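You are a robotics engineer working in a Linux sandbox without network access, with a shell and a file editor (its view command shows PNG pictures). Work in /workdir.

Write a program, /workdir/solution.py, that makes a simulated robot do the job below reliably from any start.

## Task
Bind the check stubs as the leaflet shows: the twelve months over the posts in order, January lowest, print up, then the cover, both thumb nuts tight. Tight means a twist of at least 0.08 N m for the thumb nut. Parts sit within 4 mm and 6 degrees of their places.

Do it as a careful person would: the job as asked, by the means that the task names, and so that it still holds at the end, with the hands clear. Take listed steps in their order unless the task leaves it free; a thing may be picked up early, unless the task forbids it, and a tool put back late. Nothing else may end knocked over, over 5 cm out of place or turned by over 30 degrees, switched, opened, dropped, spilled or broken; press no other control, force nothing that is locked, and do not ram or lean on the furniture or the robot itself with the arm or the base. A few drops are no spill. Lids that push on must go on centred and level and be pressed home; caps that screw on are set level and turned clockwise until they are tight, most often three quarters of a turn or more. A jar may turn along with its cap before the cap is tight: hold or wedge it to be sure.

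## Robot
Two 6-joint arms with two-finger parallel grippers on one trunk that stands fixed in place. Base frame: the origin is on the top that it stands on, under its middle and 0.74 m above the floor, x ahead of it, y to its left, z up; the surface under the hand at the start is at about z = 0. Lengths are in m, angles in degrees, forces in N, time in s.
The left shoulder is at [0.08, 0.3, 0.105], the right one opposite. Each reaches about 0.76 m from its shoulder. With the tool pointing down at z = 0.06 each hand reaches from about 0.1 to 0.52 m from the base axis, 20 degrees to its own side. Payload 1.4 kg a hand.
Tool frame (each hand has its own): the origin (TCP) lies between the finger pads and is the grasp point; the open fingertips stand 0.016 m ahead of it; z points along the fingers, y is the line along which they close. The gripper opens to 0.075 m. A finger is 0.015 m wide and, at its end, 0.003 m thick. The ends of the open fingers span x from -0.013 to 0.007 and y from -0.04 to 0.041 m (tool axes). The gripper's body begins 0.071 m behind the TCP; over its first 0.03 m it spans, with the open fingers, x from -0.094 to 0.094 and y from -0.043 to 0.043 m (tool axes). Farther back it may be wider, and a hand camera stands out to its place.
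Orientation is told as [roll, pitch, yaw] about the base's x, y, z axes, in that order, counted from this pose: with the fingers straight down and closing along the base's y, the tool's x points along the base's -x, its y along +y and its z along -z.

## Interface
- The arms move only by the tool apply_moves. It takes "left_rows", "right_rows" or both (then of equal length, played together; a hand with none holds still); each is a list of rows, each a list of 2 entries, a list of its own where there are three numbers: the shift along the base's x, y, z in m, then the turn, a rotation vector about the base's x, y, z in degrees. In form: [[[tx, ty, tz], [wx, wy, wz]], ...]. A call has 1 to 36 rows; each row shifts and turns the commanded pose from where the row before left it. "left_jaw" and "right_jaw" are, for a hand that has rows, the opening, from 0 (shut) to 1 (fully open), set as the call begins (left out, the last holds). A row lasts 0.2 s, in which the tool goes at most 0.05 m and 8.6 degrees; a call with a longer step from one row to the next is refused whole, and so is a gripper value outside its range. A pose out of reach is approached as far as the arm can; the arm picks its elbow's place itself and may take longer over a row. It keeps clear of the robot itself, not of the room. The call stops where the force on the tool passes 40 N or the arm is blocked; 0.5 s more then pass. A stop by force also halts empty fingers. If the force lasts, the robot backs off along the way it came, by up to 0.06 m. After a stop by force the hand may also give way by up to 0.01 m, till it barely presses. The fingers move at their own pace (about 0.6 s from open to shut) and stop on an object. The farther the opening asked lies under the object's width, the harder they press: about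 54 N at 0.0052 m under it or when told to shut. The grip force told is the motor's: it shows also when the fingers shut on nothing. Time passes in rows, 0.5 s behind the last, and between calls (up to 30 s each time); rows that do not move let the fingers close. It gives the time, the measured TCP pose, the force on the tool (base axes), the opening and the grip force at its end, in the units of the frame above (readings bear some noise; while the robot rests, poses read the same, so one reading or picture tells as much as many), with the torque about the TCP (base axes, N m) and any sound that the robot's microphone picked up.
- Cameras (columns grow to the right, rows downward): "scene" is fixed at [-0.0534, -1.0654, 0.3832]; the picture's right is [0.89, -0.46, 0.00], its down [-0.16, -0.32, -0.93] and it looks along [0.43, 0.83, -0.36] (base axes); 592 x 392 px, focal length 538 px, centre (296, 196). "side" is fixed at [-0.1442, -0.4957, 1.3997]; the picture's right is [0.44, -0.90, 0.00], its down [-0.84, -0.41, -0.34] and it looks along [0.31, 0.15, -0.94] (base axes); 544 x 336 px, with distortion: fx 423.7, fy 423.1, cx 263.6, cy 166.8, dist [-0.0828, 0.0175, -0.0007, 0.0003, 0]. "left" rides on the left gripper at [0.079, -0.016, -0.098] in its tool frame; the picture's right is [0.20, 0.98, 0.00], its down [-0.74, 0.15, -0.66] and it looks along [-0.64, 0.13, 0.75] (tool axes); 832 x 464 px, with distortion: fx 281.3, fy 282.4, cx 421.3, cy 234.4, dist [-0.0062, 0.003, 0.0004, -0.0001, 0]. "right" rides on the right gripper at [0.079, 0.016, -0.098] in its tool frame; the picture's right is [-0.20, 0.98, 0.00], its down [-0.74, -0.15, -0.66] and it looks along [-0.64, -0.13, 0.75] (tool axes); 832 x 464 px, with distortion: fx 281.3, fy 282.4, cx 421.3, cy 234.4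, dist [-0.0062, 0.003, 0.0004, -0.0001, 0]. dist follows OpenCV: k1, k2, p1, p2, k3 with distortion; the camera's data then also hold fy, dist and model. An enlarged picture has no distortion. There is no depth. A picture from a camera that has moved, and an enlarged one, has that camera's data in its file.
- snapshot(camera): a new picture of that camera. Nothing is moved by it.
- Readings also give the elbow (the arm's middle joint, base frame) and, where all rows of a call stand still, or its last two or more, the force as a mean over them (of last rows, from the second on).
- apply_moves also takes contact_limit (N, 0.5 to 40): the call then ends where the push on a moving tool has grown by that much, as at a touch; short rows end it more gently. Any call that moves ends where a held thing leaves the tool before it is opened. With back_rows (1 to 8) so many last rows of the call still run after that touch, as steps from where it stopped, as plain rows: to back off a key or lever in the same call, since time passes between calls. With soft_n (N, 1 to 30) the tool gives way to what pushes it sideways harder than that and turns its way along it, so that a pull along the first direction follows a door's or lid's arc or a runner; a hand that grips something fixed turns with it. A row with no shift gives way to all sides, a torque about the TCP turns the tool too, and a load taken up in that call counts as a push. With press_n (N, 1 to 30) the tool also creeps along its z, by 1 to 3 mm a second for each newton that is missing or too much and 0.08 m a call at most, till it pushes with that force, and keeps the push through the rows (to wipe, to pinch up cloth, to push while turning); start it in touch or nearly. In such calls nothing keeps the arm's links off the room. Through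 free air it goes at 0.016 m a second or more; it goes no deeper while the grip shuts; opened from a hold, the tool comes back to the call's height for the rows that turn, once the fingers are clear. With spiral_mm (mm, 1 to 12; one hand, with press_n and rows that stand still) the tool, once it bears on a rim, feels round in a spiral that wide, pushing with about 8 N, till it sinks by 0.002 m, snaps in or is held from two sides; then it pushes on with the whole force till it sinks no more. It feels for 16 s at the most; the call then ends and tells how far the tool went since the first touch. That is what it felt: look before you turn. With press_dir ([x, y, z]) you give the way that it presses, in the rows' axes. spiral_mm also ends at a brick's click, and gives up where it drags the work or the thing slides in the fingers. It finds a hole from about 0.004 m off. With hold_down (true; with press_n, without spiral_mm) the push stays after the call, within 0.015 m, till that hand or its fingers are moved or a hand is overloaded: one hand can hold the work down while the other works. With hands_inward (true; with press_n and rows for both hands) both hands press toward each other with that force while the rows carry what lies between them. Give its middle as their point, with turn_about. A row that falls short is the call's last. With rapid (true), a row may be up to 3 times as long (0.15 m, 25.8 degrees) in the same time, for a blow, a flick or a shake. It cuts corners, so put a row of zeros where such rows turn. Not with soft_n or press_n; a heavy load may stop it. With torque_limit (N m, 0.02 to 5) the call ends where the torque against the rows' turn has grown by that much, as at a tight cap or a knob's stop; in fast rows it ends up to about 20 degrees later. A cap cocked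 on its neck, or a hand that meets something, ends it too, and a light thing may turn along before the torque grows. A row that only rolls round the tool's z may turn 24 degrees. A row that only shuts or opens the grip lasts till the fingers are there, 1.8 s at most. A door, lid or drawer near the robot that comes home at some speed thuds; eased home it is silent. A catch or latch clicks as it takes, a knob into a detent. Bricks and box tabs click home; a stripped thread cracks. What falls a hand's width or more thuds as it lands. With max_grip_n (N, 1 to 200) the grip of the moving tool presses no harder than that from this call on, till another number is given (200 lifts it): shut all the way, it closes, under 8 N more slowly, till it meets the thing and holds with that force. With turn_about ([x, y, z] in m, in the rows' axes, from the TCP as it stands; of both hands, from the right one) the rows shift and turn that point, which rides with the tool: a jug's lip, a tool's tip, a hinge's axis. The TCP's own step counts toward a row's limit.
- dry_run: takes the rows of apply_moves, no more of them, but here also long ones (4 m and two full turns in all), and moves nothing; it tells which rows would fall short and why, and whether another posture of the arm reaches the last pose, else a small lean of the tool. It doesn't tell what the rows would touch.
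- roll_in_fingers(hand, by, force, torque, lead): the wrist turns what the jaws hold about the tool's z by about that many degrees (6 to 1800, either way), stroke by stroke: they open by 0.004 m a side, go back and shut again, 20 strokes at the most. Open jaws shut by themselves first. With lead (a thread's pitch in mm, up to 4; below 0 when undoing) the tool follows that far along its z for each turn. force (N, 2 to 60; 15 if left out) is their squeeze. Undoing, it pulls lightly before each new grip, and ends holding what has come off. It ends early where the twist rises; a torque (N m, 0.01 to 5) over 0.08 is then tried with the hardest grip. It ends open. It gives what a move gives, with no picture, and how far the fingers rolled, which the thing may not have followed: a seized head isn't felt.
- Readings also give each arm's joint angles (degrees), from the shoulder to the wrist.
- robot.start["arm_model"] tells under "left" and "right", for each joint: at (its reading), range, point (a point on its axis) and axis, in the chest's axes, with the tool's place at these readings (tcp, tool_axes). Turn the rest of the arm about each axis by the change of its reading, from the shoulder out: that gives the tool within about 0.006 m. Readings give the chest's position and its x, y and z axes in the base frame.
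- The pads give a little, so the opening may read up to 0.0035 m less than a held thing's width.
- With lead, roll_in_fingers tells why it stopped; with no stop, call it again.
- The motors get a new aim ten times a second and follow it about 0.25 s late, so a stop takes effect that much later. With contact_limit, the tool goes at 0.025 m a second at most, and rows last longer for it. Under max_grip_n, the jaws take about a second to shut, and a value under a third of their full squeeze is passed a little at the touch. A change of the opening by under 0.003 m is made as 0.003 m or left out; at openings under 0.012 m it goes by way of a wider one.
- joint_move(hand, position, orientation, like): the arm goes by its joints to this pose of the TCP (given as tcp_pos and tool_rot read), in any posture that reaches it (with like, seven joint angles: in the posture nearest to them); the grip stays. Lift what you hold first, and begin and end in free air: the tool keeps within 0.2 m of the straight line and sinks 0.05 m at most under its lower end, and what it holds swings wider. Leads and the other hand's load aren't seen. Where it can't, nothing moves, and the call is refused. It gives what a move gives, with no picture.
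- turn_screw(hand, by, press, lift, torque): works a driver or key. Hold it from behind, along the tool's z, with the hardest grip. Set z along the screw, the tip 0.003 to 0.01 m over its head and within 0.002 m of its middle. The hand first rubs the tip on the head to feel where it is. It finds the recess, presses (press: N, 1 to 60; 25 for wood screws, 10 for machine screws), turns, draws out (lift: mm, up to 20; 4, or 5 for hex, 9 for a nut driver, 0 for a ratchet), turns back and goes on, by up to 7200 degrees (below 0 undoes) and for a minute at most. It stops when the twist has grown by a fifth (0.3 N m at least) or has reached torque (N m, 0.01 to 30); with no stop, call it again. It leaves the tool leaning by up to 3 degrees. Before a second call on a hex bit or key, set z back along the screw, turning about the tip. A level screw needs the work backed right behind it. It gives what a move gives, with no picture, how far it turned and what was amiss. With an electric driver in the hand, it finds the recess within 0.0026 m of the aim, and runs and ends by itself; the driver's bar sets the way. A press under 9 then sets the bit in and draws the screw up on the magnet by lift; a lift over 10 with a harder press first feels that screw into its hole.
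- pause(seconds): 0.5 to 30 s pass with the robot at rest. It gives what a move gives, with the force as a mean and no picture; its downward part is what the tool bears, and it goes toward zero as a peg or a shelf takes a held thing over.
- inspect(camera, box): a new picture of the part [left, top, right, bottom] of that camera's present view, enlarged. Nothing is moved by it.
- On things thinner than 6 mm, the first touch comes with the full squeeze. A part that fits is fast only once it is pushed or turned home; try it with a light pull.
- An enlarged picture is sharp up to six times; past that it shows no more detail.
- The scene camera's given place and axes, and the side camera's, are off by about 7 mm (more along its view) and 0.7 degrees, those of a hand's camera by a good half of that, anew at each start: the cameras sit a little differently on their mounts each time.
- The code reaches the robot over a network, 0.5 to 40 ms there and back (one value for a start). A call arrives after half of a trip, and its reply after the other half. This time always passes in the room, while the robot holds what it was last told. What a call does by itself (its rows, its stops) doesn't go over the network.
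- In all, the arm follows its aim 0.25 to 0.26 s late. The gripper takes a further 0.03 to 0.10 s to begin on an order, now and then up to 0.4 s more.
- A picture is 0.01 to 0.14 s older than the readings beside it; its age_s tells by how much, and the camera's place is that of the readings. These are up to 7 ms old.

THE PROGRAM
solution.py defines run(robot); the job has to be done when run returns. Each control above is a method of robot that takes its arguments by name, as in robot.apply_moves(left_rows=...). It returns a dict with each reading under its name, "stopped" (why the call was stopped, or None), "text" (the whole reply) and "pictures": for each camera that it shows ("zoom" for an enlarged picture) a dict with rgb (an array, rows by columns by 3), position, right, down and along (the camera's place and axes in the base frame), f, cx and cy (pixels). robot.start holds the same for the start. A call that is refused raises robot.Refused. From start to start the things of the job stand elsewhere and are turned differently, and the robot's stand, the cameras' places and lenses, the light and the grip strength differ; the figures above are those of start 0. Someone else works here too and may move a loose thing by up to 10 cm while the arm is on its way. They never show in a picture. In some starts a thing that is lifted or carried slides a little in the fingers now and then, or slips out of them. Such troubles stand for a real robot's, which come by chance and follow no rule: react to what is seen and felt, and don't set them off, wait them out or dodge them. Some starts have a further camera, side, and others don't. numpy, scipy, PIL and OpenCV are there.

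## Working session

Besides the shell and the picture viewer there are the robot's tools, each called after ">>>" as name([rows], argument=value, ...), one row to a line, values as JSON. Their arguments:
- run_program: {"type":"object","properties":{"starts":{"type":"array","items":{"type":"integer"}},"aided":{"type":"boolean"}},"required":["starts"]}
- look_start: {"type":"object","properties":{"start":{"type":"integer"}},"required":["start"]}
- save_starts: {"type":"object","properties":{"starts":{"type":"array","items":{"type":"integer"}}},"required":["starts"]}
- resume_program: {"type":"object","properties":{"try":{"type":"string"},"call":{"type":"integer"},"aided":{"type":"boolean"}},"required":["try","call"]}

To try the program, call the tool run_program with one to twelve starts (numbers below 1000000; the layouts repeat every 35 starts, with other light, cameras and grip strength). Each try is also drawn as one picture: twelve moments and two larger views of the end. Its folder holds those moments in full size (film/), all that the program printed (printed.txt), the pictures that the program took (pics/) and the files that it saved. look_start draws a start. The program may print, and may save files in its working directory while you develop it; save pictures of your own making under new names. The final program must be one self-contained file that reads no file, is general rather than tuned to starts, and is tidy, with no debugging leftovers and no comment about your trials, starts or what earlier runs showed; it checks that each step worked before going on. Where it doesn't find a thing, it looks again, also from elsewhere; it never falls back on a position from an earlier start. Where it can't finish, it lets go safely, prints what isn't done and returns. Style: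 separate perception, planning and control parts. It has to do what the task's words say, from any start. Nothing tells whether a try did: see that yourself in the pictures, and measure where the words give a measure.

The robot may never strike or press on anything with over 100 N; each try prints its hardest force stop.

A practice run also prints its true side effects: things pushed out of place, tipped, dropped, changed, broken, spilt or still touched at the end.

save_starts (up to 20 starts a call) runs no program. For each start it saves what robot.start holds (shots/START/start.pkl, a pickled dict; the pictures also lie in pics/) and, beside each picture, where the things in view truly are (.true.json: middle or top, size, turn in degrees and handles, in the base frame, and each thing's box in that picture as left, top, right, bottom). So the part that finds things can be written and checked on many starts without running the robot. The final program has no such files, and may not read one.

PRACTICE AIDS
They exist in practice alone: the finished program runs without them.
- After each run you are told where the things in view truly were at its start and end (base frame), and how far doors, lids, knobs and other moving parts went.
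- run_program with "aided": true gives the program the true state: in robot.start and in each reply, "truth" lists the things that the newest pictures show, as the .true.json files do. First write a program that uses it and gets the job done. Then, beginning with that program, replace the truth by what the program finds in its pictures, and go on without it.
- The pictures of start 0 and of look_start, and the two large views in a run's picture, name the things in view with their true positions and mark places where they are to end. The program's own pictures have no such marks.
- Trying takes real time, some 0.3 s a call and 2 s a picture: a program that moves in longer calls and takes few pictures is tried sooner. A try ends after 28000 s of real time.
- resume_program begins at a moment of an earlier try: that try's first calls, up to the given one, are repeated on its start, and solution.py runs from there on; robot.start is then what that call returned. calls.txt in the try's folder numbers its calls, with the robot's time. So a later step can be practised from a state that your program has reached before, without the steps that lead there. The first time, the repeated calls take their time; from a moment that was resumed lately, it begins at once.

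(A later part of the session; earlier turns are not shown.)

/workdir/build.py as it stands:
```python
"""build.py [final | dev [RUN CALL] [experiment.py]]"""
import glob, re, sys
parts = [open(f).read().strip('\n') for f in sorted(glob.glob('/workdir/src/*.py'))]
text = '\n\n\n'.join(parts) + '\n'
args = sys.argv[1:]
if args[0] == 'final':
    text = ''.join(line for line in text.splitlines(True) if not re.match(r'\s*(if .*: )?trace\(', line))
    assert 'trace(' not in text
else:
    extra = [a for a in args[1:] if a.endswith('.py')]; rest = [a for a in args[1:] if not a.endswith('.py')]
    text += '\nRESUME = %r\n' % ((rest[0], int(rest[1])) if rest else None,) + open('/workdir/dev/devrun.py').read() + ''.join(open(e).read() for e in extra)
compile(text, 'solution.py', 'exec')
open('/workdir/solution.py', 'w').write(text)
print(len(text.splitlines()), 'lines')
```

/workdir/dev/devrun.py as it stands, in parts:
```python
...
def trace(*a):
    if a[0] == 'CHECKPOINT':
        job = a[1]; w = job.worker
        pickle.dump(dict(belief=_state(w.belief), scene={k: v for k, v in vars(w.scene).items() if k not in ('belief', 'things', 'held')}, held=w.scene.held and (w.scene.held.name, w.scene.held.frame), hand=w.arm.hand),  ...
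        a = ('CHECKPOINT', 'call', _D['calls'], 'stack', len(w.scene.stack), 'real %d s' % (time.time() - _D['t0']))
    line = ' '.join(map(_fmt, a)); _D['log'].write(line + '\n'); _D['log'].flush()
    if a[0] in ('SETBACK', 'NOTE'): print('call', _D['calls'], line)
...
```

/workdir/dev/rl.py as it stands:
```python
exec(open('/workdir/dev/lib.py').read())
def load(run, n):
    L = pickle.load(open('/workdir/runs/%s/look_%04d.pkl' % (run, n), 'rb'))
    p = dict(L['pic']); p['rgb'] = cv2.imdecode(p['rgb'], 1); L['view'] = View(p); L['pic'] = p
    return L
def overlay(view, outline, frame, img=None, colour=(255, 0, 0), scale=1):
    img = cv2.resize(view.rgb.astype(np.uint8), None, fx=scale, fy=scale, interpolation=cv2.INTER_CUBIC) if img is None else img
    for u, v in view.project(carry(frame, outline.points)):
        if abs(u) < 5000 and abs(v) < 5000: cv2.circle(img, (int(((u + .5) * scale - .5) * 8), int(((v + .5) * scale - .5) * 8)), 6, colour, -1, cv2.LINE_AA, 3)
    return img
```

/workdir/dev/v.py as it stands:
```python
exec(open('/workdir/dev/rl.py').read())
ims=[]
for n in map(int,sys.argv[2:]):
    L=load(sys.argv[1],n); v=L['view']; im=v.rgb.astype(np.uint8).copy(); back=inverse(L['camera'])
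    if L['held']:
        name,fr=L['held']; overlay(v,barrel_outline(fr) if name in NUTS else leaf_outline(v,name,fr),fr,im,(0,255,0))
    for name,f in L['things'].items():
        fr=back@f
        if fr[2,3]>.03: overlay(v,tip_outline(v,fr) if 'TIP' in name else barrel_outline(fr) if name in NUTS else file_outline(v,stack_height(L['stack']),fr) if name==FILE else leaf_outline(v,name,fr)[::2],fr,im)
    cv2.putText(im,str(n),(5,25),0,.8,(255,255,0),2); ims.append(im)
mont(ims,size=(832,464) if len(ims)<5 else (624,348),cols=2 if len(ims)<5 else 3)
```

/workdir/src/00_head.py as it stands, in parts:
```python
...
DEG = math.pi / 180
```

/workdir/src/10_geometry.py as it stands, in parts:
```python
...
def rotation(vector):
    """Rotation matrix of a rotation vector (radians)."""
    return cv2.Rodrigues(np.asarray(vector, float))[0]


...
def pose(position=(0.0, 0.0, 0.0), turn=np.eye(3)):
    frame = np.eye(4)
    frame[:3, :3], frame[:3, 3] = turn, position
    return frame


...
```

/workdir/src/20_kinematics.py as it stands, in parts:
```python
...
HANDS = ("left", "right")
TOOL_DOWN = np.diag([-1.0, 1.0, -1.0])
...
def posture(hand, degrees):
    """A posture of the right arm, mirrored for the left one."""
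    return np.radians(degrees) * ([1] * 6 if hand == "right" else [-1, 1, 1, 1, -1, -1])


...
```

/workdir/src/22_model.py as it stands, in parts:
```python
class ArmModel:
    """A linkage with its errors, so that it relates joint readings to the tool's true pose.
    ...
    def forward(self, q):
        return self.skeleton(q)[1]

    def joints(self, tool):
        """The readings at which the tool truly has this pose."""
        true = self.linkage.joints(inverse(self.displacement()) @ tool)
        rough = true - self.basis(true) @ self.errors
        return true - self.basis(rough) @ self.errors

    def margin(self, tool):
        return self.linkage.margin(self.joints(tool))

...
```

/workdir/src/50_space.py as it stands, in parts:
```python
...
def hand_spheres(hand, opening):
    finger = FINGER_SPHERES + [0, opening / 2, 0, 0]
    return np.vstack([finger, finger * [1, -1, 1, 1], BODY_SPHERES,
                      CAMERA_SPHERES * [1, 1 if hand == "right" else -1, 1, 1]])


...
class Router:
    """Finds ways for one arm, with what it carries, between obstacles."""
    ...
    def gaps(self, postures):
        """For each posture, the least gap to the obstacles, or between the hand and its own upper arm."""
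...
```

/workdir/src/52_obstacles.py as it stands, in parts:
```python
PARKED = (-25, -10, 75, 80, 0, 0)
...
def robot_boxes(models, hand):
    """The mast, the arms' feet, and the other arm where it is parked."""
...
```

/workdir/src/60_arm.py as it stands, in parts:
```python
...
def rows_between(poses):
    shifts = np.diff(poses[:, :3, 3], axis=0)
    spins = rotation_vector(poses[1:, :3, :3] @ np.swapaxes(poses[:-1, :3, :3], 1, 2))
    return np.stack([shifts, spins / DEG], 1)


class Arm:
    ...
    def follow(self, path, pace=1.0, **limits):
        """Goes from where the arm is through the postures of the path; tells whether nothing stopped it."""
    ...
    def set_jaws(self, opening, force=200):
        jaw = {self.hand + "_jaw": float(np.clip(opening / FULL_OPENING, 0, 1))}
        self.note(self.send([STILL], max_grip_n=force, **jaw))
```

>>> run_program(starts=[105,120,133,122], aided=true)

```text
start 105: the program ran to its end; ended at 1213 s after 842 calls; force stops 0; side effects: none; picture: runs/019_start105/film.png
truly, at the start (base frame, m): stub file middle [0.27, -0.295, 0.081], turned -90.0 degrees; january stub pad middle [0.281, -0.579, 0.011], turned 81.0 degrees; february stub pad middle [0.169, -0.427, 0.011], turned 168.0 degrees; march stub pad middle [0.395, -0.442, 0.011], turned -90.0 degrees; april stub pad middle [0.321, -0.149, 0.011], turned -175.0 degrees; may stub pad middle [0.205, -0.012, 0.011], turned -92.0 degrees; june stub pad middle [0.45, -0.094, 0.01], turned 106.0 degrees; july stub pad middle [0.148, -0.552, 0.01], turned 65.0 degrees; august stub pad middle [0.395, -0.578, 0.011], turned -90.0 degrees; september stub pad middle [0.3, -0.442, 0.011], turned -86.0 degrees; october stub pad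 middle [0.148, -0.143, 0.01], turned 124.0 degrees; november stub pad middle [0.421, 0.021, 0.011], turned 170.0 degrees; december stub pad middle [0.3, -0.012, 0.011], turned -93.0 degrees; stub file cover middle [0.369, -0.295, 0.01], turned 89.0 degrees; thumb nut middle [0.202, -0.341, 0.013], turned -61.0 degrees; thumb nut middle [0.061, -0.468, 0.007], turned 63.0 degrees
truly, at the end (base frame, m): stub file middle [0.27, -0.294, 0.081], turned -91.0 degrees; january stub pad middle [0.271, -0.295, 0.023], turned -91.0 degrees; february stub pad middle [0.269, -0.295, 0.033], turned -91.0 degrees; march stub pad middle [0.27, -0.295, 0.043], turned -91.0 degrees; april stub pad middle [0.27, -0.295, 0.053], turned -91.0 degrees; may stub pad middle [0.27, -0.294, 0.063], turned -91.0 degrees; june stub pad middle [0.271, -0.294, 0.072], turned -91.0 degrees; july stub pad middle [0.27, -0.294, 0.082], turned -91.0 degrees; august stub pad middle [0.27, -0.293, 0.092], turned -90.0 degrees; september stub pad middle [0.27, -0.294, 0.102], turned -90.0 degrees; october stub pad middle [0.271, -0.295, 0.112], turned -91.0 degrees; november stub pad middle [0.27, -0.295, 0.122], turned -91.0 degrees; december stub pad middle [0.27, -0.295, 0.132], turned -90.0 degrees; stub file cover middle [0.27, -0.294, 0.141], turned -90.0 degrees; thumb nut middle [0.284, -0.259, 0.154], turned 91.0 degrees; thumb nut middle [0.284, -0.329, 0.154], turned 134.0 degrees
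call 414 SETBACK the file is not where it was
call 437 SETBACK the file is not where it was
call 461 SETBACK the file is not where it was
call 527 NOTE pressed {} [-0.31  0.23  6.83] 0.538
call 530 NOTE stroke right [-0.25  0.07 -0.97] 120 0.404
call 554 NOTE screwing 2 120 0 5.83 -89.5
call 571 NOTE screwing 5 120 0 4.97 -89.3
call 586 NOTE screwing 8 120 0 4.21 -89.3
call 604 NOTE screwing 11 120 0 3.39 -89.3
call 623 NOTE screwing 14 120 0 2.49 -89.4
call 647 NOTE screwing 18 3.43 2 1.88 -89.4
call 677 NOTE pressed {} [-0.11 -0.03  6.97] 0.644
call 680 NOTE stroke right [-0.18  0.18 -0.97] 120 0.398
call 703 NOTE screwing 2 120 0 4.74 -88.1
call 721 NOTE screwing 5 120 0 4.56 -88.2
call 737 NOTE screwing 8 120 0 3.82 -88.6
call 755 NOTE screwing 11 120 0 2.96 -88.6
call 771 NOTE screwing 14 120 0 2.03 -88.5
call 796 NOTE screwing 18 18.3 2 1.42 -88.8
call 797 NOTE twist 0.3
call 797 NOTE stroke right [-0.18  0.18 -0.97] 120 0.395
call 817 NOTE screwing 1 28.8 2 1.41 -88.9
call 818 NOTE twist 0.6
call 818 NOTE stroke right [-0.18  0.18 -0.97] 120 0.396
call 840 NOTE screwing 2 119 0 1.62 -89.6
call 841 SETBACK SECOND NUT has not come tight
calls 842 real 2984 s stack 13

start 120: the program ran to its end; ended at 338 s after 240 calls; force stops 0; side effects: none; picture: runs/019_start120/film.png
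truly, at the start (base frame, m): stub file middle [0.283, 0.18, 0.081], turned 176.0 degrees; january stub pad middle [0.3, -0.078, 0.011], turned -88.0 degrees; february stub pad middle [0.183, 0.065, 0.011], turned -134.0 degrees; march stub pad middle [0.395, 0.058, 0.011], turned -90.0 degrees; april stub pad middle [0.3, 0.352, 0.011], turned -86.0 degrees; may stub pad middle [0.045, 0.444, 0.005], turned -159.0 degrees; june stub pad middle [0.441, 0.343, 0.011], turned -50.0 degrees; july stub pad middle [0.177, -0.057, 0.011], turned -165.0 degrees; august stub pad middle [0.395, -0.078, 0.011], turned -90.0 degrees; september stub pad middle [0.3, 0.058, 0.011], turned -86.0 degrees; october stub pad middle [0.206, 0.424, 0.011], turned -101.0 degrees; november stub pad middle [0.395, 0.488, 0.011], turned -88.0 degrees; december stub pad middle [0.287, 0.514, 0.011], turned 91.0 degrees; stub file cover middle [0.395, 0.205, 0.01], turned -92.0 degrees; thumb nut middle [0.22, 0.289, 0.013], turned -165.0 degrees; thumb nut middle [0.091, 0.062, 0.007], turned -178.0 degrees
truly, at the end (base frame, m): stub file middle [0.283, 0.18, 0.081], turned 176.0 degrees; january stub pad middle [0.283, 0.181, 0.023], turned 176.0 degrees; february stub pad middle [0.283, 0.179, 0.033], turned 176.0 degrees; march stub pad middle [0.282, 0.179, 0.043], turned 176.0 degrees; april stub pad middle [0.284, 0.18, 0.053], turned 176.0 degrees; may stub pad middle [0.045, 0.444, 0.005], turned -159.0 degrees; june stub pad middle [0.441, 0.343, 0.011], turned -50.0 degrees; july stub pad middle [0.177, -0.057, 0.011], turned -165.0 degrees; august stub pad middle [0.395, -0.078, 0.011], turned -90.0 degrees; september stub pad middle [0.3, 0.058, 0.011], turned -86.0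 degrees; october stub pad middle [0.206, 0.424, 0.011], turned -101.0 degrees; november stub pad middle [0.395, 0.488, 0.011], turned -88.0 degrees; december stub pad middle [0.287, 0.514, 0.011], turned 91.0 degrees; stub file cover middle [0.395, 0.205, 0.01], turned -92.0 degrees; thumb nut middle [0.22, 0.289, 0.013], turned -165.0 degrees; thumb nut middle [0.091, 0.062, 0.007], turned -178.0 degrees
call 200 SETBACK the fingers did not get down beside MAY
call 202 SETBACK the arm was stopped on its way
call 204 SETBACK the arm was stopped on its way
call 206 SETBACK the arm was stopped on its way
call 208 SETBACK the arm was stopped on its way
call 210 SETBACK the arm was stopped on its way
call 219 SETBACK the fingers did not get down beside MAY
call 228 SETBACK the fingers did not get down beside MAY
call 237 SETBACK the fingers did not get down beside MAY
call 239 SETBACK the arm was stopped on its way
GAVE UP the arm was stopped on its way ['MAY', 'JUNE', 'JULY', 'AUGUST', 'SEPTEMBER', 'OCTOBER', 'NOVEMBER', 'DECEMBER', 'COVER', 'FIRST NUT', 'SECOND NUT']
calls 240 real 384 s stack 4

start 133: the program ran to its end; ended at 1204 s after 849 calls; force stops 0; side effects: none; picture: runs/019_start133/film.png
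truly, at the start (base frame, m): stub file middle [0.32, -0.095, 0.081], turned -90.0 degrees; january stub pad middle [0.35, -0.378, 0.011], turned -88.0 degrees; february stub pad middle [0.255, -0.242, 0.011], turned -93.0 degrees; march stub pad middle [0.445, -0.242, 0.011], turned -90.0 degrees; april stub pad middle [0.35, 0.052, 0.011], turned -86.0 degrees; may stub pad middle [0.108, 0.093, 0.005], turned 98.0 degrees; june stub pad middle [0.479, 0.084, 0.011], turned 11.0 degrees; july stub pad middle [0.255, -0.378, 0.011], turned -93.0 degrees; august stub pad middle [0.445, -0.378, 0.011], turned -90.0 degrees; september stub pad middle [0.35, -0.242, 0.011], turned -86.0 degrees; october stub pad middle [0.255, 0.052, 0.011], turned -92.0 degrees; november stub pad middle [0.445, 0.188, 0.011], turned -88.0 degrees; december stub pad middle [0.35, 0.188, 0.011], turned -93.0 degrees; stub file cover middle [0.445, -0.095, 0.01], turned -92.0 degrees; thumb nut middle [0.192, -0.152, 0.009], turned 88.0 degrees; thumb nut middle [0.168, -0.238, 0.007], turned -88.0 degrees
truly, at the end (base frame, m): stub file middle [0.321, -0.095, 0.081], turned -91.0 degrees; january stub pad middle [0.321, -0.094, 0.023], turned -91.0 degrees; february stub pad middle [0.32, -0.094, 0.033], turned -91.0 degrees; march stub pad middle [0.321, -0.095, 0.043], turned -91.0 degrees; april stub pad middle [0.32, -0.095, 0.053], turned -91.0 degrees; may stub pad middle [0.32, -0.095, 0.063], turned -91.0 degrees; june stub pad middle [0.32, -0.095, 0.072], turned -91.0 degrees; july stub pad middle [0.32, -0.096, 0.082], turned -91.0 degrees; august stub pad middle [0.32, -0.096, 0.092], turned -91.0 degrees; september stub pad middle [0.32, -0.094, 0.102], turned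 -91.0 degrees; october stub pad middle [0.32, -0.095, 0.112], turned -91.0 degrees; november stub pad middle [0.32, -0.094, 0.122], turned -91.0 degrees; december stub pad middle [0.32, -0.095, 0.132], turned -91.0 degrees; stub file cover middle [0.32, -0.095, 0.141], turned -91.0 degrees; thumb nut middle [0.334, -0.131, 0.154], turned -92.0 degrees; thumb nut middle [0.335, -0.061, 0.154], turned 59.0 degrees
call 475 NOTE pressed {} [0.3  0.11 7.27] 0.245
call 478 NOTE stroke right [-0.41 -0.11 -0.91] 120 0.305
call 504 NOTE screwing 2 120 0 5.44 -89.9
call 523 NOTE screwing 5 120 0 4.84 -90.1
call 543 NOTE screwing 8 120 0 3.95 -90.1
call 564 NOTE screwing 11 120 0 3.09 -90.1
call 587 NOTE screwing 14 120 0 2.46 -90
call 613 NOTE screwing 18 33.7 2 1.87 -90
call 672 NOTE pressed {} [-0.86  0.78 10.71] 0.992
call 675 NOTE pressed {'spiral_mm': 3} [ 0.18 -0.42  7.61] 0.47
call 678 NOTE stroke right [-0.26 -0.   -0.97] 120 0.444
call 704 NOTE screwing 2 120 0 5.58 -89
call 722 NOTE screwing 5 120 0 4.95 -88.9
call 743 NOTE screwing 8 120 0 4.21 -89
call 761 NOTE screwing 11 120 0 3.35 -89.1
call 782 NOTE screwing 14 120 0 2.54 -89.1
call 803 NOTE screwing 18 21.9 2 1.88 -89.2
call 804 NOTE twist 0.3
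call 804 NOTE stroke right [-0.26 -0.   -0.97] 120 0.436
call 821 NOTE screwing 1 34.9 2 1.78 -89.3
call 822 NOTE twist 0.6
call 822 NOTE stroke right [-0.26 -0.   -0.97] 120 0.436
call 847 NOTE screwing 2 120 0 1.78 -90.3
call 848 SETBACK SECOND NUT has not come tight
calls 849 real 2955 s stack 13

start 122: the simulator could not run this start; take another
```

```bash
cd /workdir; cat /tmp/mon.txt | paste - - - | cut -c1-170 | head -16; ls runs | tail -5; cat > dev/tr.sh <<'F'
# tr.sh RUN FROM TO
awk -v a=$2 -v b=$3 '/^#[0-9]+ /{n=substr($1,2)+0} n>=a && n<=b' /workdir/runs/$1/trace.txt | sed 's/the torque grew by the amount asked; the commanded pose is now the measured one/TQ/; s/max_grip_n/g/; s/right_jaw/j/; s/left_jaw/j/; s/  */ /g' | cut -c1-${4:-230}
F
bash dev/tr.sh 019_start120 188 212 420
```

```text
04:58:25	Mem:            3984         331        3586          13         288        3653	 04:58:25 up  4:53,  0 users,  load average: 1.44, 0.70, 0.26
05:02:25	Mem:            3984         706        3208          13         291        3278	 05:02:25 up  4:57,  0 users,  load average: 0.27, 0.61, 0.34
05:06:25	Mem:            3984         580        3376          13         251        3404	 05:06:25 up  5:01,  0 users,  load average: 0.29, 0.45, 0.33
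05:10:25	Mem:            3984         604        3403          13         200        3380	 05:10:25 up  5:05,  0 users,  load average: 0.12, 0.25, 0.27
05:14:26	Mem:            3984         569        3458          13         163        3415	 05:14:26 up  5:09,  0 users,  load average: 0.04, 0.14, 0.21
05:18:26	Mem:            3984         542        3511          13         110        3442	 05:18:26 up  5:13,  0 users,  load average: 0.00, 0.05, 0.16
05:22:26	Mem:            3984         543        3507          13         116        3441	 05:22:26 up  5:17,  0 users,  load average: 0.05, 0.03, 0.11
05:26:26	Mem:            3984         553        3490          13         128        3430	 05:26:26 up  5:21,  0 users,  load average: 0.05, 0.02, 0.08
05:30:26	Mem:            3984         545        3500          13         124        3438	 05:30:26 up  5:25,  0 users,  load average: 0.02, 0.02, 0.07
05:34:26	Mem:            3984         545        3508          13         109        3438	 05:34:26 up  5:29,  0 users,  load average: 0.00, 0.00, 0.04
05:38:26	Mem:            3984         544        3505          13         115        3439	 05:38:26 up  5:33,  0 users,  load average: 0.00, 0.00, 0.02
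05:42:26	Mem:            3984         542        3504          13         122        3441	 05:42:26 up  5:37,  0 users,  load average: 0.00, 0.00, 0.00
05:46:26	Mem:            3984         549        3500          13         118        3435	 05:46:26 up  5:41,  0 users,  load average: 0.01, 0.01, 0.00
05:50:26	Mem:            3984         309        3730          13         137        3675	 05:50:26 up  5:45,  0 users,  load average: 0.05, 0.03, 0.01
05:54:26	Mem:            3984         280        3796          13          62        3704	 05:54:26 up  5:49,  0 users,  load average: 0.00, 0.02, 0.00
05:58:26	Mem:            3984         280        3796          13          62        3703	 05:58:26 up  5:53,  0 users,  load average: 0.00, 0.00, 0.00
017_start3
018_start3
019_start105
019_start120
019_start133
#188 l apply 1 {'g': 200, 'j': 0.8666666666666667} d [0. 0. 0.] t 270 [281.5 181. 102.6] F [-0.5, -1.0, 0.3] T [0.0, 0.01, -0.03] w 64.9 0 
#189 l apply 6 d [-1.1 -0.4 65.1] t 272 [279.6 182. 165.5] F [-2.0, 2.1, -3.2] T [0.03, -0.04, 0.02] w 64.9 0.1 
#190 snapshot left
#191 l apply 3 d [ 0.7 -1.2 19.1] t 273 [280.8 179.1 184.3] F [0.3, 0.3, 0.0] T [0.01, -0.01, -0.05] w 64.9 0.1 
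on posts 0 0.804 123 [-0.66 -0.36 0.33 1.14 -0.01 -0.05] APRIL
CHECKPOINT call 191 stack 4 real 320 s
MOVE MAY 0 left [-0.34 0. -0.94] [ 4.1 -0. 9.98] 0.065 False
#192 l apply 1 {'g': 200, 'j': 0.8666666666666667} d [0. 0. 0.] t 274 [280.9 179.2 184.3] F [0.0, 1.0, -0.8] T [-0.01, 0.02, -0.01] w 64.9 0.1 
#193 l apply 16 d [-244.1 265.1 -116. ] t 278 [ 35.4 444.3 69.4] F [0.1, 1.9, 2.5] T [-0.03, 0.01, -0.02] w 64.9 0 
#194 snapshot left
follow FILE False 0.429 30 [ 1.74 1.34 -0.02 -0.07 -0.05 -0.11] 4.11
saw DEC JUN MAY NOV OCT
#195 l apply 4 {'contact_limit': 14.0} d [ 1.1 0.1 -31.8] t 279 [ 35.1 444.6 69.4] F [0.1, 0.5, 1.3] T [-0.01, 0.03, -0.01] w 64.9 0 ["left hand out of reach, approached as far as the arm can: row 1 (row 1: the arm would meet the robot's body; short by 0.003 m and 0.0 degrees)"]
#196 snapshot left
follow FILE False 0.382 29 [-0.57 0.74 0.53 0.03 0.11 -2.32] 26.4
saw DEC JUN MAY NOV OCT
#197 l apply 4 d [ 1.4 -0.2 -32.9] t 280 [ 35.1 444.6 69.4] F [0.3, 0.8, 0.6] T [-0.01, 0.03, -0.03] w 64.9 0.1 ["left hand out of reach, approached as far as the arm can: row 1 (row 1: the arm would meet the robot's body; short by 0.005 m and 0.0 degrees)"]
#198 l apply 4 d [ 1.4 -0.2 -32.9] t 280 [ 35.1 444.5 69.4] F [0.8, -0.2, 0.4] T [-0.02, -0.02, 0.01] w 64.9 0 ["left hand out of reach, approached as far as the arm can: row 1 (row 1: the arm would meet the robot's body; short by 0.006 m and 0.0 degrees)"]
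#199 l apply 5 {'contact_limit': 14.0} d [ 1.1 0.1 -45.9] t 281 [ 35.1 444.5 69.4] F [0.9, -0.3, 0.6] T [0.0, 0.02, 0.02] w 64.9 0 ["left hand out of reach, approached as far as the arm can: row 1 (row 1: the arm would meet the robot's body; short by 0.005 m and 0.0 degrees)"]
#200 l apply 1 d [-0. -0. -0.] t 282 [ 35.1 444.5 69.4] F [0.2, 0.6, 1.3] T [-0.01, -0.01, 0.0] w 64.9 0.1 
SETBACK the fingers did not get down beside MAY
CHECKPOINT call 200 stack 4 real 329 s
MOVE MAY 0.968 left [-0.57 0. -0.82] [ 6.88 -0. 9.22] 0.065 False
#201 l apply 1 {'g': 200, 'j': 0.8666666666666667} d [0. 0. 0.] t 283 [ 35.1 444.5 69.3] F [0.9, 1.3, 0.7] T [-0.03, 0.05, -0.03] w 64.9 0.1 
#202 l apply 5 d [-0.1 -2.8 -2.2] t 284 [ 35.2 442.3 75.4] F [-0.1, 1.0, 0.1] T [0.0, 0.01, -0.04] w 64.9 0.1 ["left hand out of reach, approached as far as the arm can: row 4 (row 4: the arm would meet the robot's body; short by 0.005 m and 4.0 degrees)"]
SETBACK the arm was stopped on its way
CHECKPOINT call 202 stack 4 real 332 s
MOVE MAY 1.46 left [-0.17 0. -0.98] [ 2.08 -0. 9.81] 0.065 False
#203 l apply 1 {'g': 200, 'j': 0.8666666666666667} d [0. 0. 0.] t 285 [ 35.2 442.3 75.4] F [-0.3, -0.4, 0.7] T [-0.01, 0.01, 0.02] w 64.9 0 
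#204 l apply 5 d [ 4. 2.8 -6.6] t 287 [ 37.4 441.1 75.9] F [-2.5, -0.3, 0.9] T [0.02, -0.07, 0.0] w 64.9 0.1 ["left hand out of reach, approached as far as the arm can: row 3 (row 3: the arm would meet the robot's body; short by 0.003 m and 4.0 degrees)"]
SETBACK the arm was stopped on its way
CHECKPOINT call 204 stack 4 real 334 s
MOVE MAY 2.6 left [-0.5 0. -0.87] [ 6. -0. 9.61] 0.065 False
#205 l apply 1 {'g': 200, 'j': 0.8666666666666667} d [0. 0. 0.] t 288 [ 37.4 441.6 75.9] F [-1.1, 0.7, 1.0] T [0.03, -0.02, -0.03] w 64.9 0 
#206 l apply 4 d [-1.5 0.8 -8.2] t 289 [ 36.9 441.5 75.6] F [0.0, 0.2, 0.1] T [-0.02, 0.02, -0.01] w 64.9 0 ["left hand out of reach, approached as far as the arm can: row 2 (row 2: the arm would meet the robot's body; short by 0.003 m and 4.0 degrees)"]
SETBACK the arm was stopped on its way
CHECKPOINT call 206 stack 4 real 336 s
MOVE MAY 3.14 left [-0.17 0. -0.98] [-11.92 -0. 9.81] 0.065 False
#207 l apply 1 {'g': 200, 'j': 0.8666666666666667} d [0. 0. 0.] t 290 [ 37. 441.5 75.5] F [-0.6, 1.1, 0.6] T [0.01, 0.0, 0.01] w 64.9 0 
#208 l apply 4 d [15.4 9. -7. ] t 290 [ 37. 441.5 75.5] F [0.6, -0.8, 0.3] T [-0.02, 0.0, 0.0] w 64.9 0.1 ["left hand out of reach, approached as far as the arm can: row 1 (row 1: the arm would meet the robot's body; short by 0.003 m and 2.0 degrees)"]
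SETBACK the arm was stopped on its way
CHECKPOINT call 208 stack 4 real 338 s
MOVE MAY 3.86 left [-0.57 0. -0.82] [20.88 -0. 9.22] 0.065 False
#209 l apply 1 {'g': 200, 'j': 0.8666666666666667} d [0. 0. 0.] t 292 [ 37. 441.5 75.5] F [-0.8, 0.5, 0.1] T [0.0, 0.01, -0.03] w 64.9 0.1 
#210 l apply 6 d [-15. -5.3 -8.3] t 293 [ 25.8 437.1 76. ] F [0.4, 0.4, 0.7] T [-0.05, -0.03, 0.01] w 64.9 0 ["left hand out of reach, approached as far as the arm can: row 4 (row 4: the arm would meet the robot's body; short by 0.003 m and 1.0 degrees)"]
SETBACK the arm was stopped on its way
CHECKPOINT call 210 stack 4 real 341 s
MOVE MAY 3.25 left [ 0.26 0. -0.97] [-3.11 0. 9.97] 0.065 [0.3 0.29 0.02]
#211 l apply 1 {'g': 200, 'j': 0.8666666666666667} d [0. 0. 0.] t 295 [ 25.9 437. 76. ] F [-0.1, -0.1, 0.6] T [-0.01, 0.0, 0.0] w 64.9 0.1 
#212 l apply 27 d [16.8 11.3 -7.5] t 301 [ 42.6 448.2 68.8] F [-1.8, -1.6, -1.6] T [-0.01, -0.04, -0.05] w 64.9 0 
```

View /workdir/runs/019_start105/film.png

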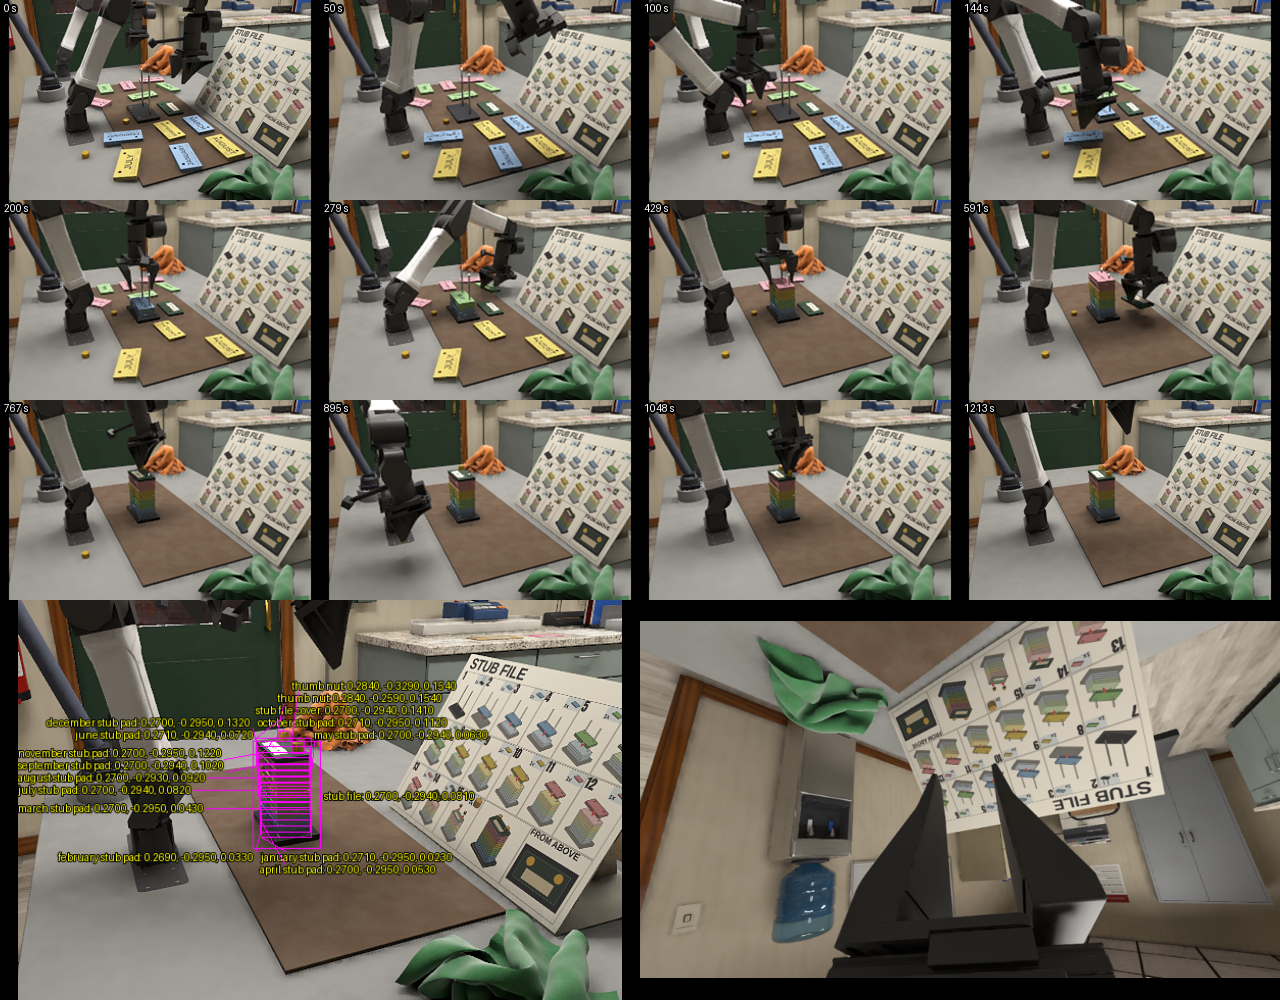

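```bash
cd /workdir && pkill -f "sleep 240"; pkill -f mon.txt; bash dev/tr.sh 019_start105 408 420 200 | grep -v "^#"; bash dev/tr.sh 019_start105 434 437 200 | grep -v "^#"; echo; bash dev/tr.sh 019_start105 632 647 200 | grep "torque_limit"; bash dev/tr.sh 019_start105 780 842 220 | grep "torque_limit"; bash dev/tr.sh 019_start133 790 849 220 | grep "torque_limit"; grep -c "crack\|thud\|sound" runs/019_*/trace.txt; cd dev; python3 v.py 019_start105 413 414 436 460
```

```text
held 0.992 249 [-0.24 -0.44 0.76 -0.4 0. 0.04]
follow FILE True 0.675 85 [ 0.8 0.17 -0.86 0.23 0.06 -0.04] 4.78
saw DEC FIL
held 0.964 242 [ 0.08 -0.05 0.2 0.03 -0.28 -0.02]
follow FILE False 0.805 33 [ 1.42 -2.23 0.12 -0.08 0.08 -0.31] 43.5
saw DEC
held 0.968 243 [ 0. -0. 0.01 0.01 -0.01 -0. ]
follow FILE False 0.275 11 [ 0.36 0.24 -0.27 -0.09 -0.16 1.43] 17.5
saw DEC
SETBACK the file is not where it was
CHECKPOINT call 414 stack 12 real 667 s
held 0.92 231 [-0.03 0.02 0.01 0.01 0.02 0.02]
saw
held 0.968 243 [-0.07 -0.01 -0.1 0.08 -0.03 -0.03]
saw
CHECKPOINT call 418 stack 12 real 681 s
held 0.98 246 [-0.01 0.08 -0.18 -0.16 0.25 0.06]
follow FILE True 1 59 [-1.61 -0.25 0.47 -1.76 0.36 0.41] 14.9
saw DEC FIL
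held 0.943 232 [ 1.34 0.47 0.4 0.29 -0.28 -0.1 ]
follow FILE True 0.83 39 [-0.14 -0.54 0.07 -0.69 0.13 0.24] 1.9
saw DEC FIL
held 0.959 236 [-0.03 -0. -0.01 0.17 -0.08 0.01]
follow FILE False 0.25 10 [-0.44 0.54 0.04 0.1 0.07 -0.16] 0.865
saw DEC
held 0.963 237 [-0.01 0.01 -0.01 -0.03 -0. 0.01]
follow FILE False 0.35 14 [-0.11 1.39 0.01 -0.11 0.07 -1.25] 26.2
saw DEC
SETBACK the file is not where it was
CHECKPOINT call 437 stack 12 real 721 s

#632 r apply 18 {'torque_limit': 0.15} d [-2.4 2. -0.1] t 860 [ 283.1 -256.9 169.4] F [-0.4, -0.4, 0.4] T [0.03, -0.01, 0.09] w 17.8 31.9 
#638 r apply 18 {'torque_limit': 0.15} d [-3.4 4.4 0.1] t 872 [ 281.1 -260.1 169.9] F [1.0, 1.4, 1.5] T [-0.03, 0.02, -0.1] w 17.8 29.9 STOP stopped in row 11 (right hand): TQ 
#643 r apply 18 {'torque_limit': 0.15} d [-3.3 4. 0. ] t 879 [ 284.8 -260.7 169.7] F [-0.4, 1.1, 0.2] T [0.03, 0.01, -0.09] w 17.7 30.6 STOP stopped in row 3 (right hand): TQ 
#781 r apply 19 {'torque_limit': 0.15} d [0.9 5.7 0. ] t 1119 [ 284.7 -327.6 168.8] F [-1.6, -0.3, -0.4] T [0.03, -0.13, 0.05] w 17.7 31.7 
#786 r apply 19 {'torque_limit': 0.15} d [ 1.6 5.8 -0.1] t 1130 [ 282.2 -331. 169.7] F [-0.3, -0.1, 0.5] T [0.02, -0.01, -0.04] w 18.0 27.5 STOP stopped in row 7 (right hand): TQ 
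#792 r apply 19 {'torque_limit': 0.15} d [ 1. 5.6 -0. ] t 1138 [ 284.6 -331.4 169.8] F [-0.6, 0.0, 0.0] T [0.01, -0.01, -0.1] w 17.7 29.2 STOP stopped in row 5 (right hand): TQ 
#806 r apply 19 {'torque_limit': 0.3, 'press_n': 2, 'press_dir': [0.0, 0.0, -1.0]} d [ 1.1 5.6 -0.2] t 1150 [ 287.1 -330.7 170.2] F [-0.9, 1.1, 0.3] T [0.0, -0.05, -0.05] w 17.5 53.8 STOP stopped in row 8 (right hand): T
#813 r apply 19 {'torque_limit': 0.3} d [ 0.7 6.3 -0.1] t 1159 [ 283.7 -331.4 168.8] F [-0.5, 0.9, 0.0] T [0.04, -0.01, -0.09] w 17.5 53.5 STOP stopped in row 7 (right hand): TQ 
#825 r apply 19 {'torque_limit': 0.6, 'press_n': 2, 'press_dir': [0.0, 0.0, -1.0]} d [ 0.1 4.3 -0.1] t 1174 [ 292.2 -344.2 166.6] F [0.4, -0.5, -0.2] T [-0.07, -0.06, 0.0] w 0.0 41.4 STOP stopped in row 19 (right hand): 
#831 r apply 19 {'torque_limit': 0.6} d [ 2.8 6.1 -0. ] t 1189 [ 284.8 -327.3 168.9] F [-1.1, 0.3, -1.2] T [0.01, -0.08, 0.23] w 17.5 54.2 
#836 r apply 19 {'torque_limit': 0.6} d [ 1.8 4.6 -0.1] t 1204 [ 284.8 -328. 168.7] F [1.0, -0.5, 1.3] T [-0.04, -0.02, 0.27] w 17.5 54.2 
#791 r apply 19 {'torque_limit': 0.15} d [-1.6 3.9 -0. ] t 1108 [ 332.4 -128.1 168.2] F [-0.5, 0.0, 0.4] T [-0.08, 0.1, 0.05] w 17.6 32.5 
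#795 r apply 19 {'torque_limit': 0.15} d [-0.7 4.3 -0. ] t 1118 [ 332.7 -131.9 168.7] F [0.9, -0.3, -0.1] T [0.01, 0.01, -0.09] w 17.9 32 STOP stopped in row 8 (right hand): TQ 
#799 r apply 19 {'torque_limit': 0.15} d [-1.4 4.6 0. ] t 1124 [ 333.9 -131.9 168.1] F [-3.8, -0.9, -0.5] T [0.01, -0.04, -0.1] w 17.6 31.5 STOP stopped in row 6 (right hand): TQ 
#811 r apply 19 {'torque_limit': 0.3, 'press_n': 2, 'press_dir': [0.0, 0.0, -1.0]} d [-1.2 3.8 -0. ] t 1136 [ 333.5 -129.4 166.8] F [0.4, -0.1, 0.2] T [0.01, 0.06, -0.02] w 17.6 55 STOP stopped in row 8 (right hand): TQ 
#817 r apply 19 {'torque_limit': 0.3} d [-2. 6. 0.1] t 1145 [ 332.7 -132.3 168.4] F [-0.8, -0.6, 0.5] T [0.0, -0.06, -0.05] w 17.6 54.8 STOP stopped in row 8 (right hand): TQ 
#830 r apply 19 {'torque_limit': 0.6, 'press_n': 2, 'press_dir': [0.0, 0.0, -1.0]} d [-1.7 4. -0.1] t 1162 [ 349.3 -135.6 167.1] F [0.4, 0.1, 0.2] T [-0.02, -0.06, 0.0] w 0.0 42.8 STOP stopped in row 19 (right hand): the
#836 r apply 19 {'torque_limit': 0.6} d [-1.7 5. 0. ] t 1177 [ 332.7 -128.4 167.3] F [-0.9, -1.7, -0.6] T [0.05, -0.06, 0.25] w 17.6 54.5 
#843 r apply 19 {'torque_limit': 0.6} d [-1.8 6.3 0.1] t 1193 [ 332.9 -128.4 164.7] F [-0.5, -1.1, -0.3] T [0.03, -0.06, 0.27] w 17.6 55.4 
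runs/019_start105/trace.txt:0
runs/019_start120/trace.txt:0
runs/019_start133/trace.txt:0
```

View /workdir/dev/m.png

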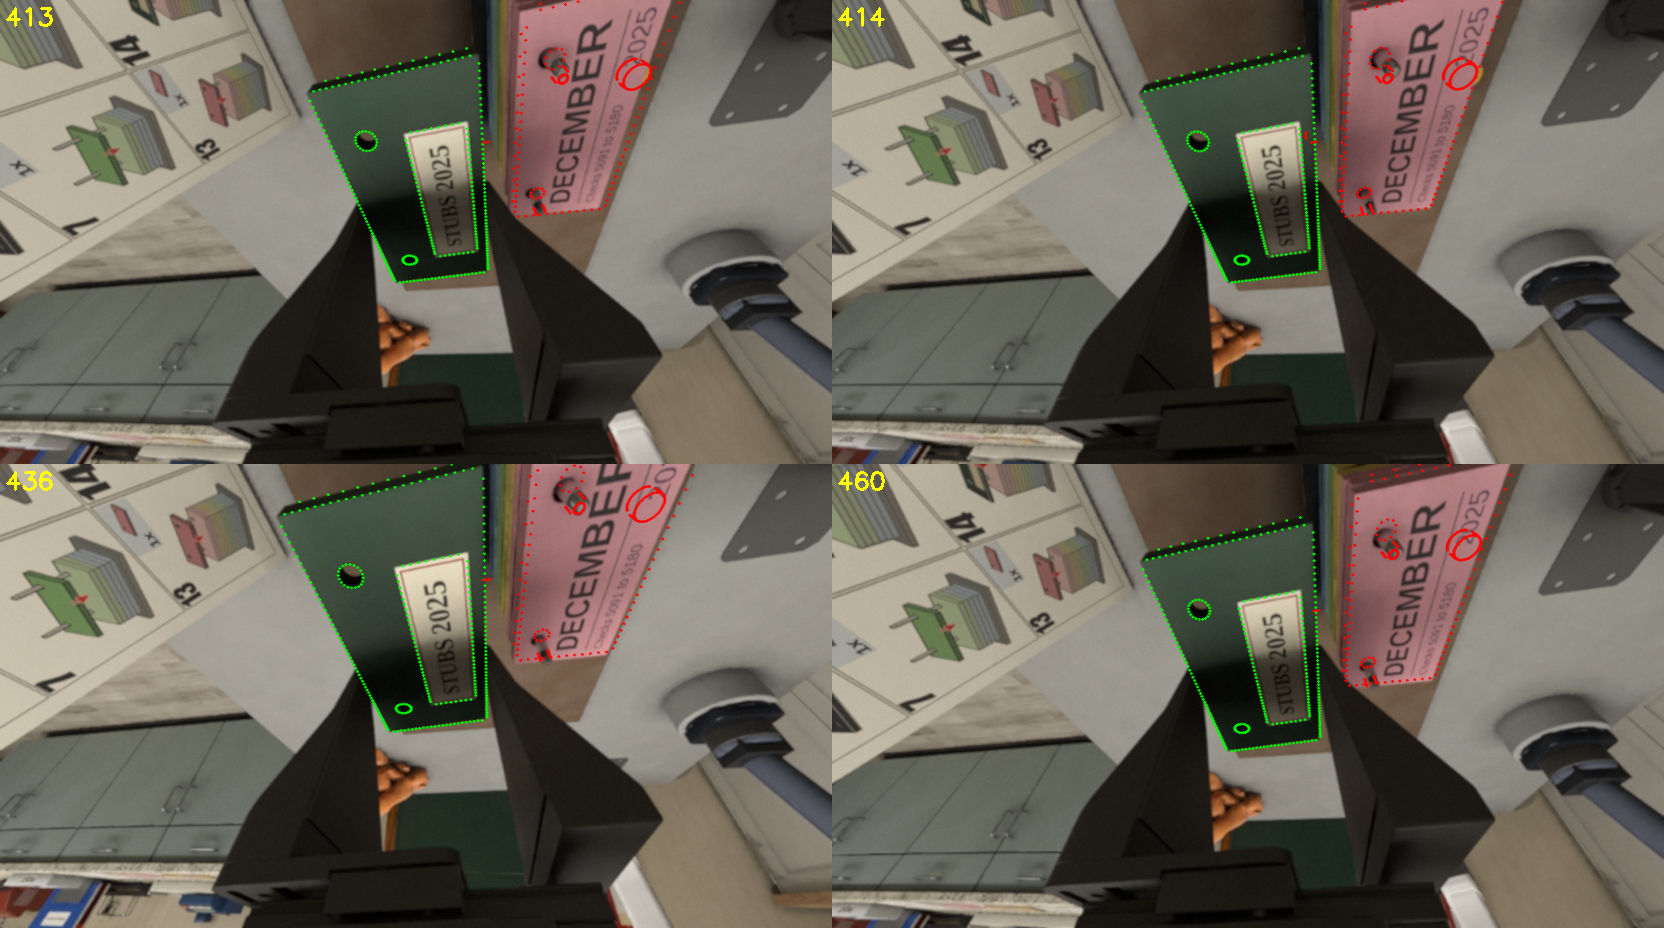

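```bash
cd /workdir && cat > dev/x7.py <<'F'

def EXPERIMENT(job):
    w = job.worker; R = w.robot.r
    for hand, arm in w.arms.items(): arm.follow([posture(hand, w.LIFTED), posture(hand, PARKED)])
    rnd = np.random.default_rng(int(abs(R.start['left_tcp_pos'][2] * 1e5 + R.start['right_tcp_pos'][2] * 1e6)))
    hand = 'right' if rnd.random() < 0.5 else 'left'; arm = w.arms[hand]; L = arm.model.linkage; out = []
    nominal = {h: ArmModel(R.start, h) for h in HANDS}
    for m in nominal.values(): m.errors[:] = 0
    router = Router(nominal[hand], robot_boxes(nominal, hand), hand_spheres(hand, 0.065))
    arm.follow([posture(hand, (0, 30, 75, 75, 0, 0))]); arm.set_jaws(0.065)
    t = time.time()
    while len(out) < 900 and time.time() - t < 420:
        turn = rotation(Z * rnd.uniform(-4, 4)) @ rotation(Y * rnd.uniform(-40, 35) * DEG) @ rotation(X * rnd.normal() * 8 * DEG) @ TOOL_DOWN
        goal = pose((rnd.uniform(-0.05, 0.25), rnd.uniform(-0.6, 0.6), rnd.uniform(0.015, 0.2)), turn)
        q = L.joints(goal)
        if L.margin(q) < 2 * DEG or not -0.04 < router.gaps(q)[0] < 0.0262: continue
        share = np.r_[np.linspace(0, 0.7, 9)[:-1], np.linspace(0.7, 1, 25)]
        path = arm.q + share[:, None] * (q - arm.q)
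        try: r = R.dry_run(**{hand + '_rows': rows_between(L.forward(path)).tolist()})
        except R.Refused as e: print(e); continue
        out.append((path, r['text']))
        if len(out) < 3: print(r['text'][:700], list(r))
    pickle.dump(dict(hand=hand, out=out, other=w.arms['left' if hand == 'right' else 'right'].q), open('probe.pkl', 'wb')); print(hand, len(out))
F
python3 build.py dev dev/x7.py
```

```text
2738 lines
```

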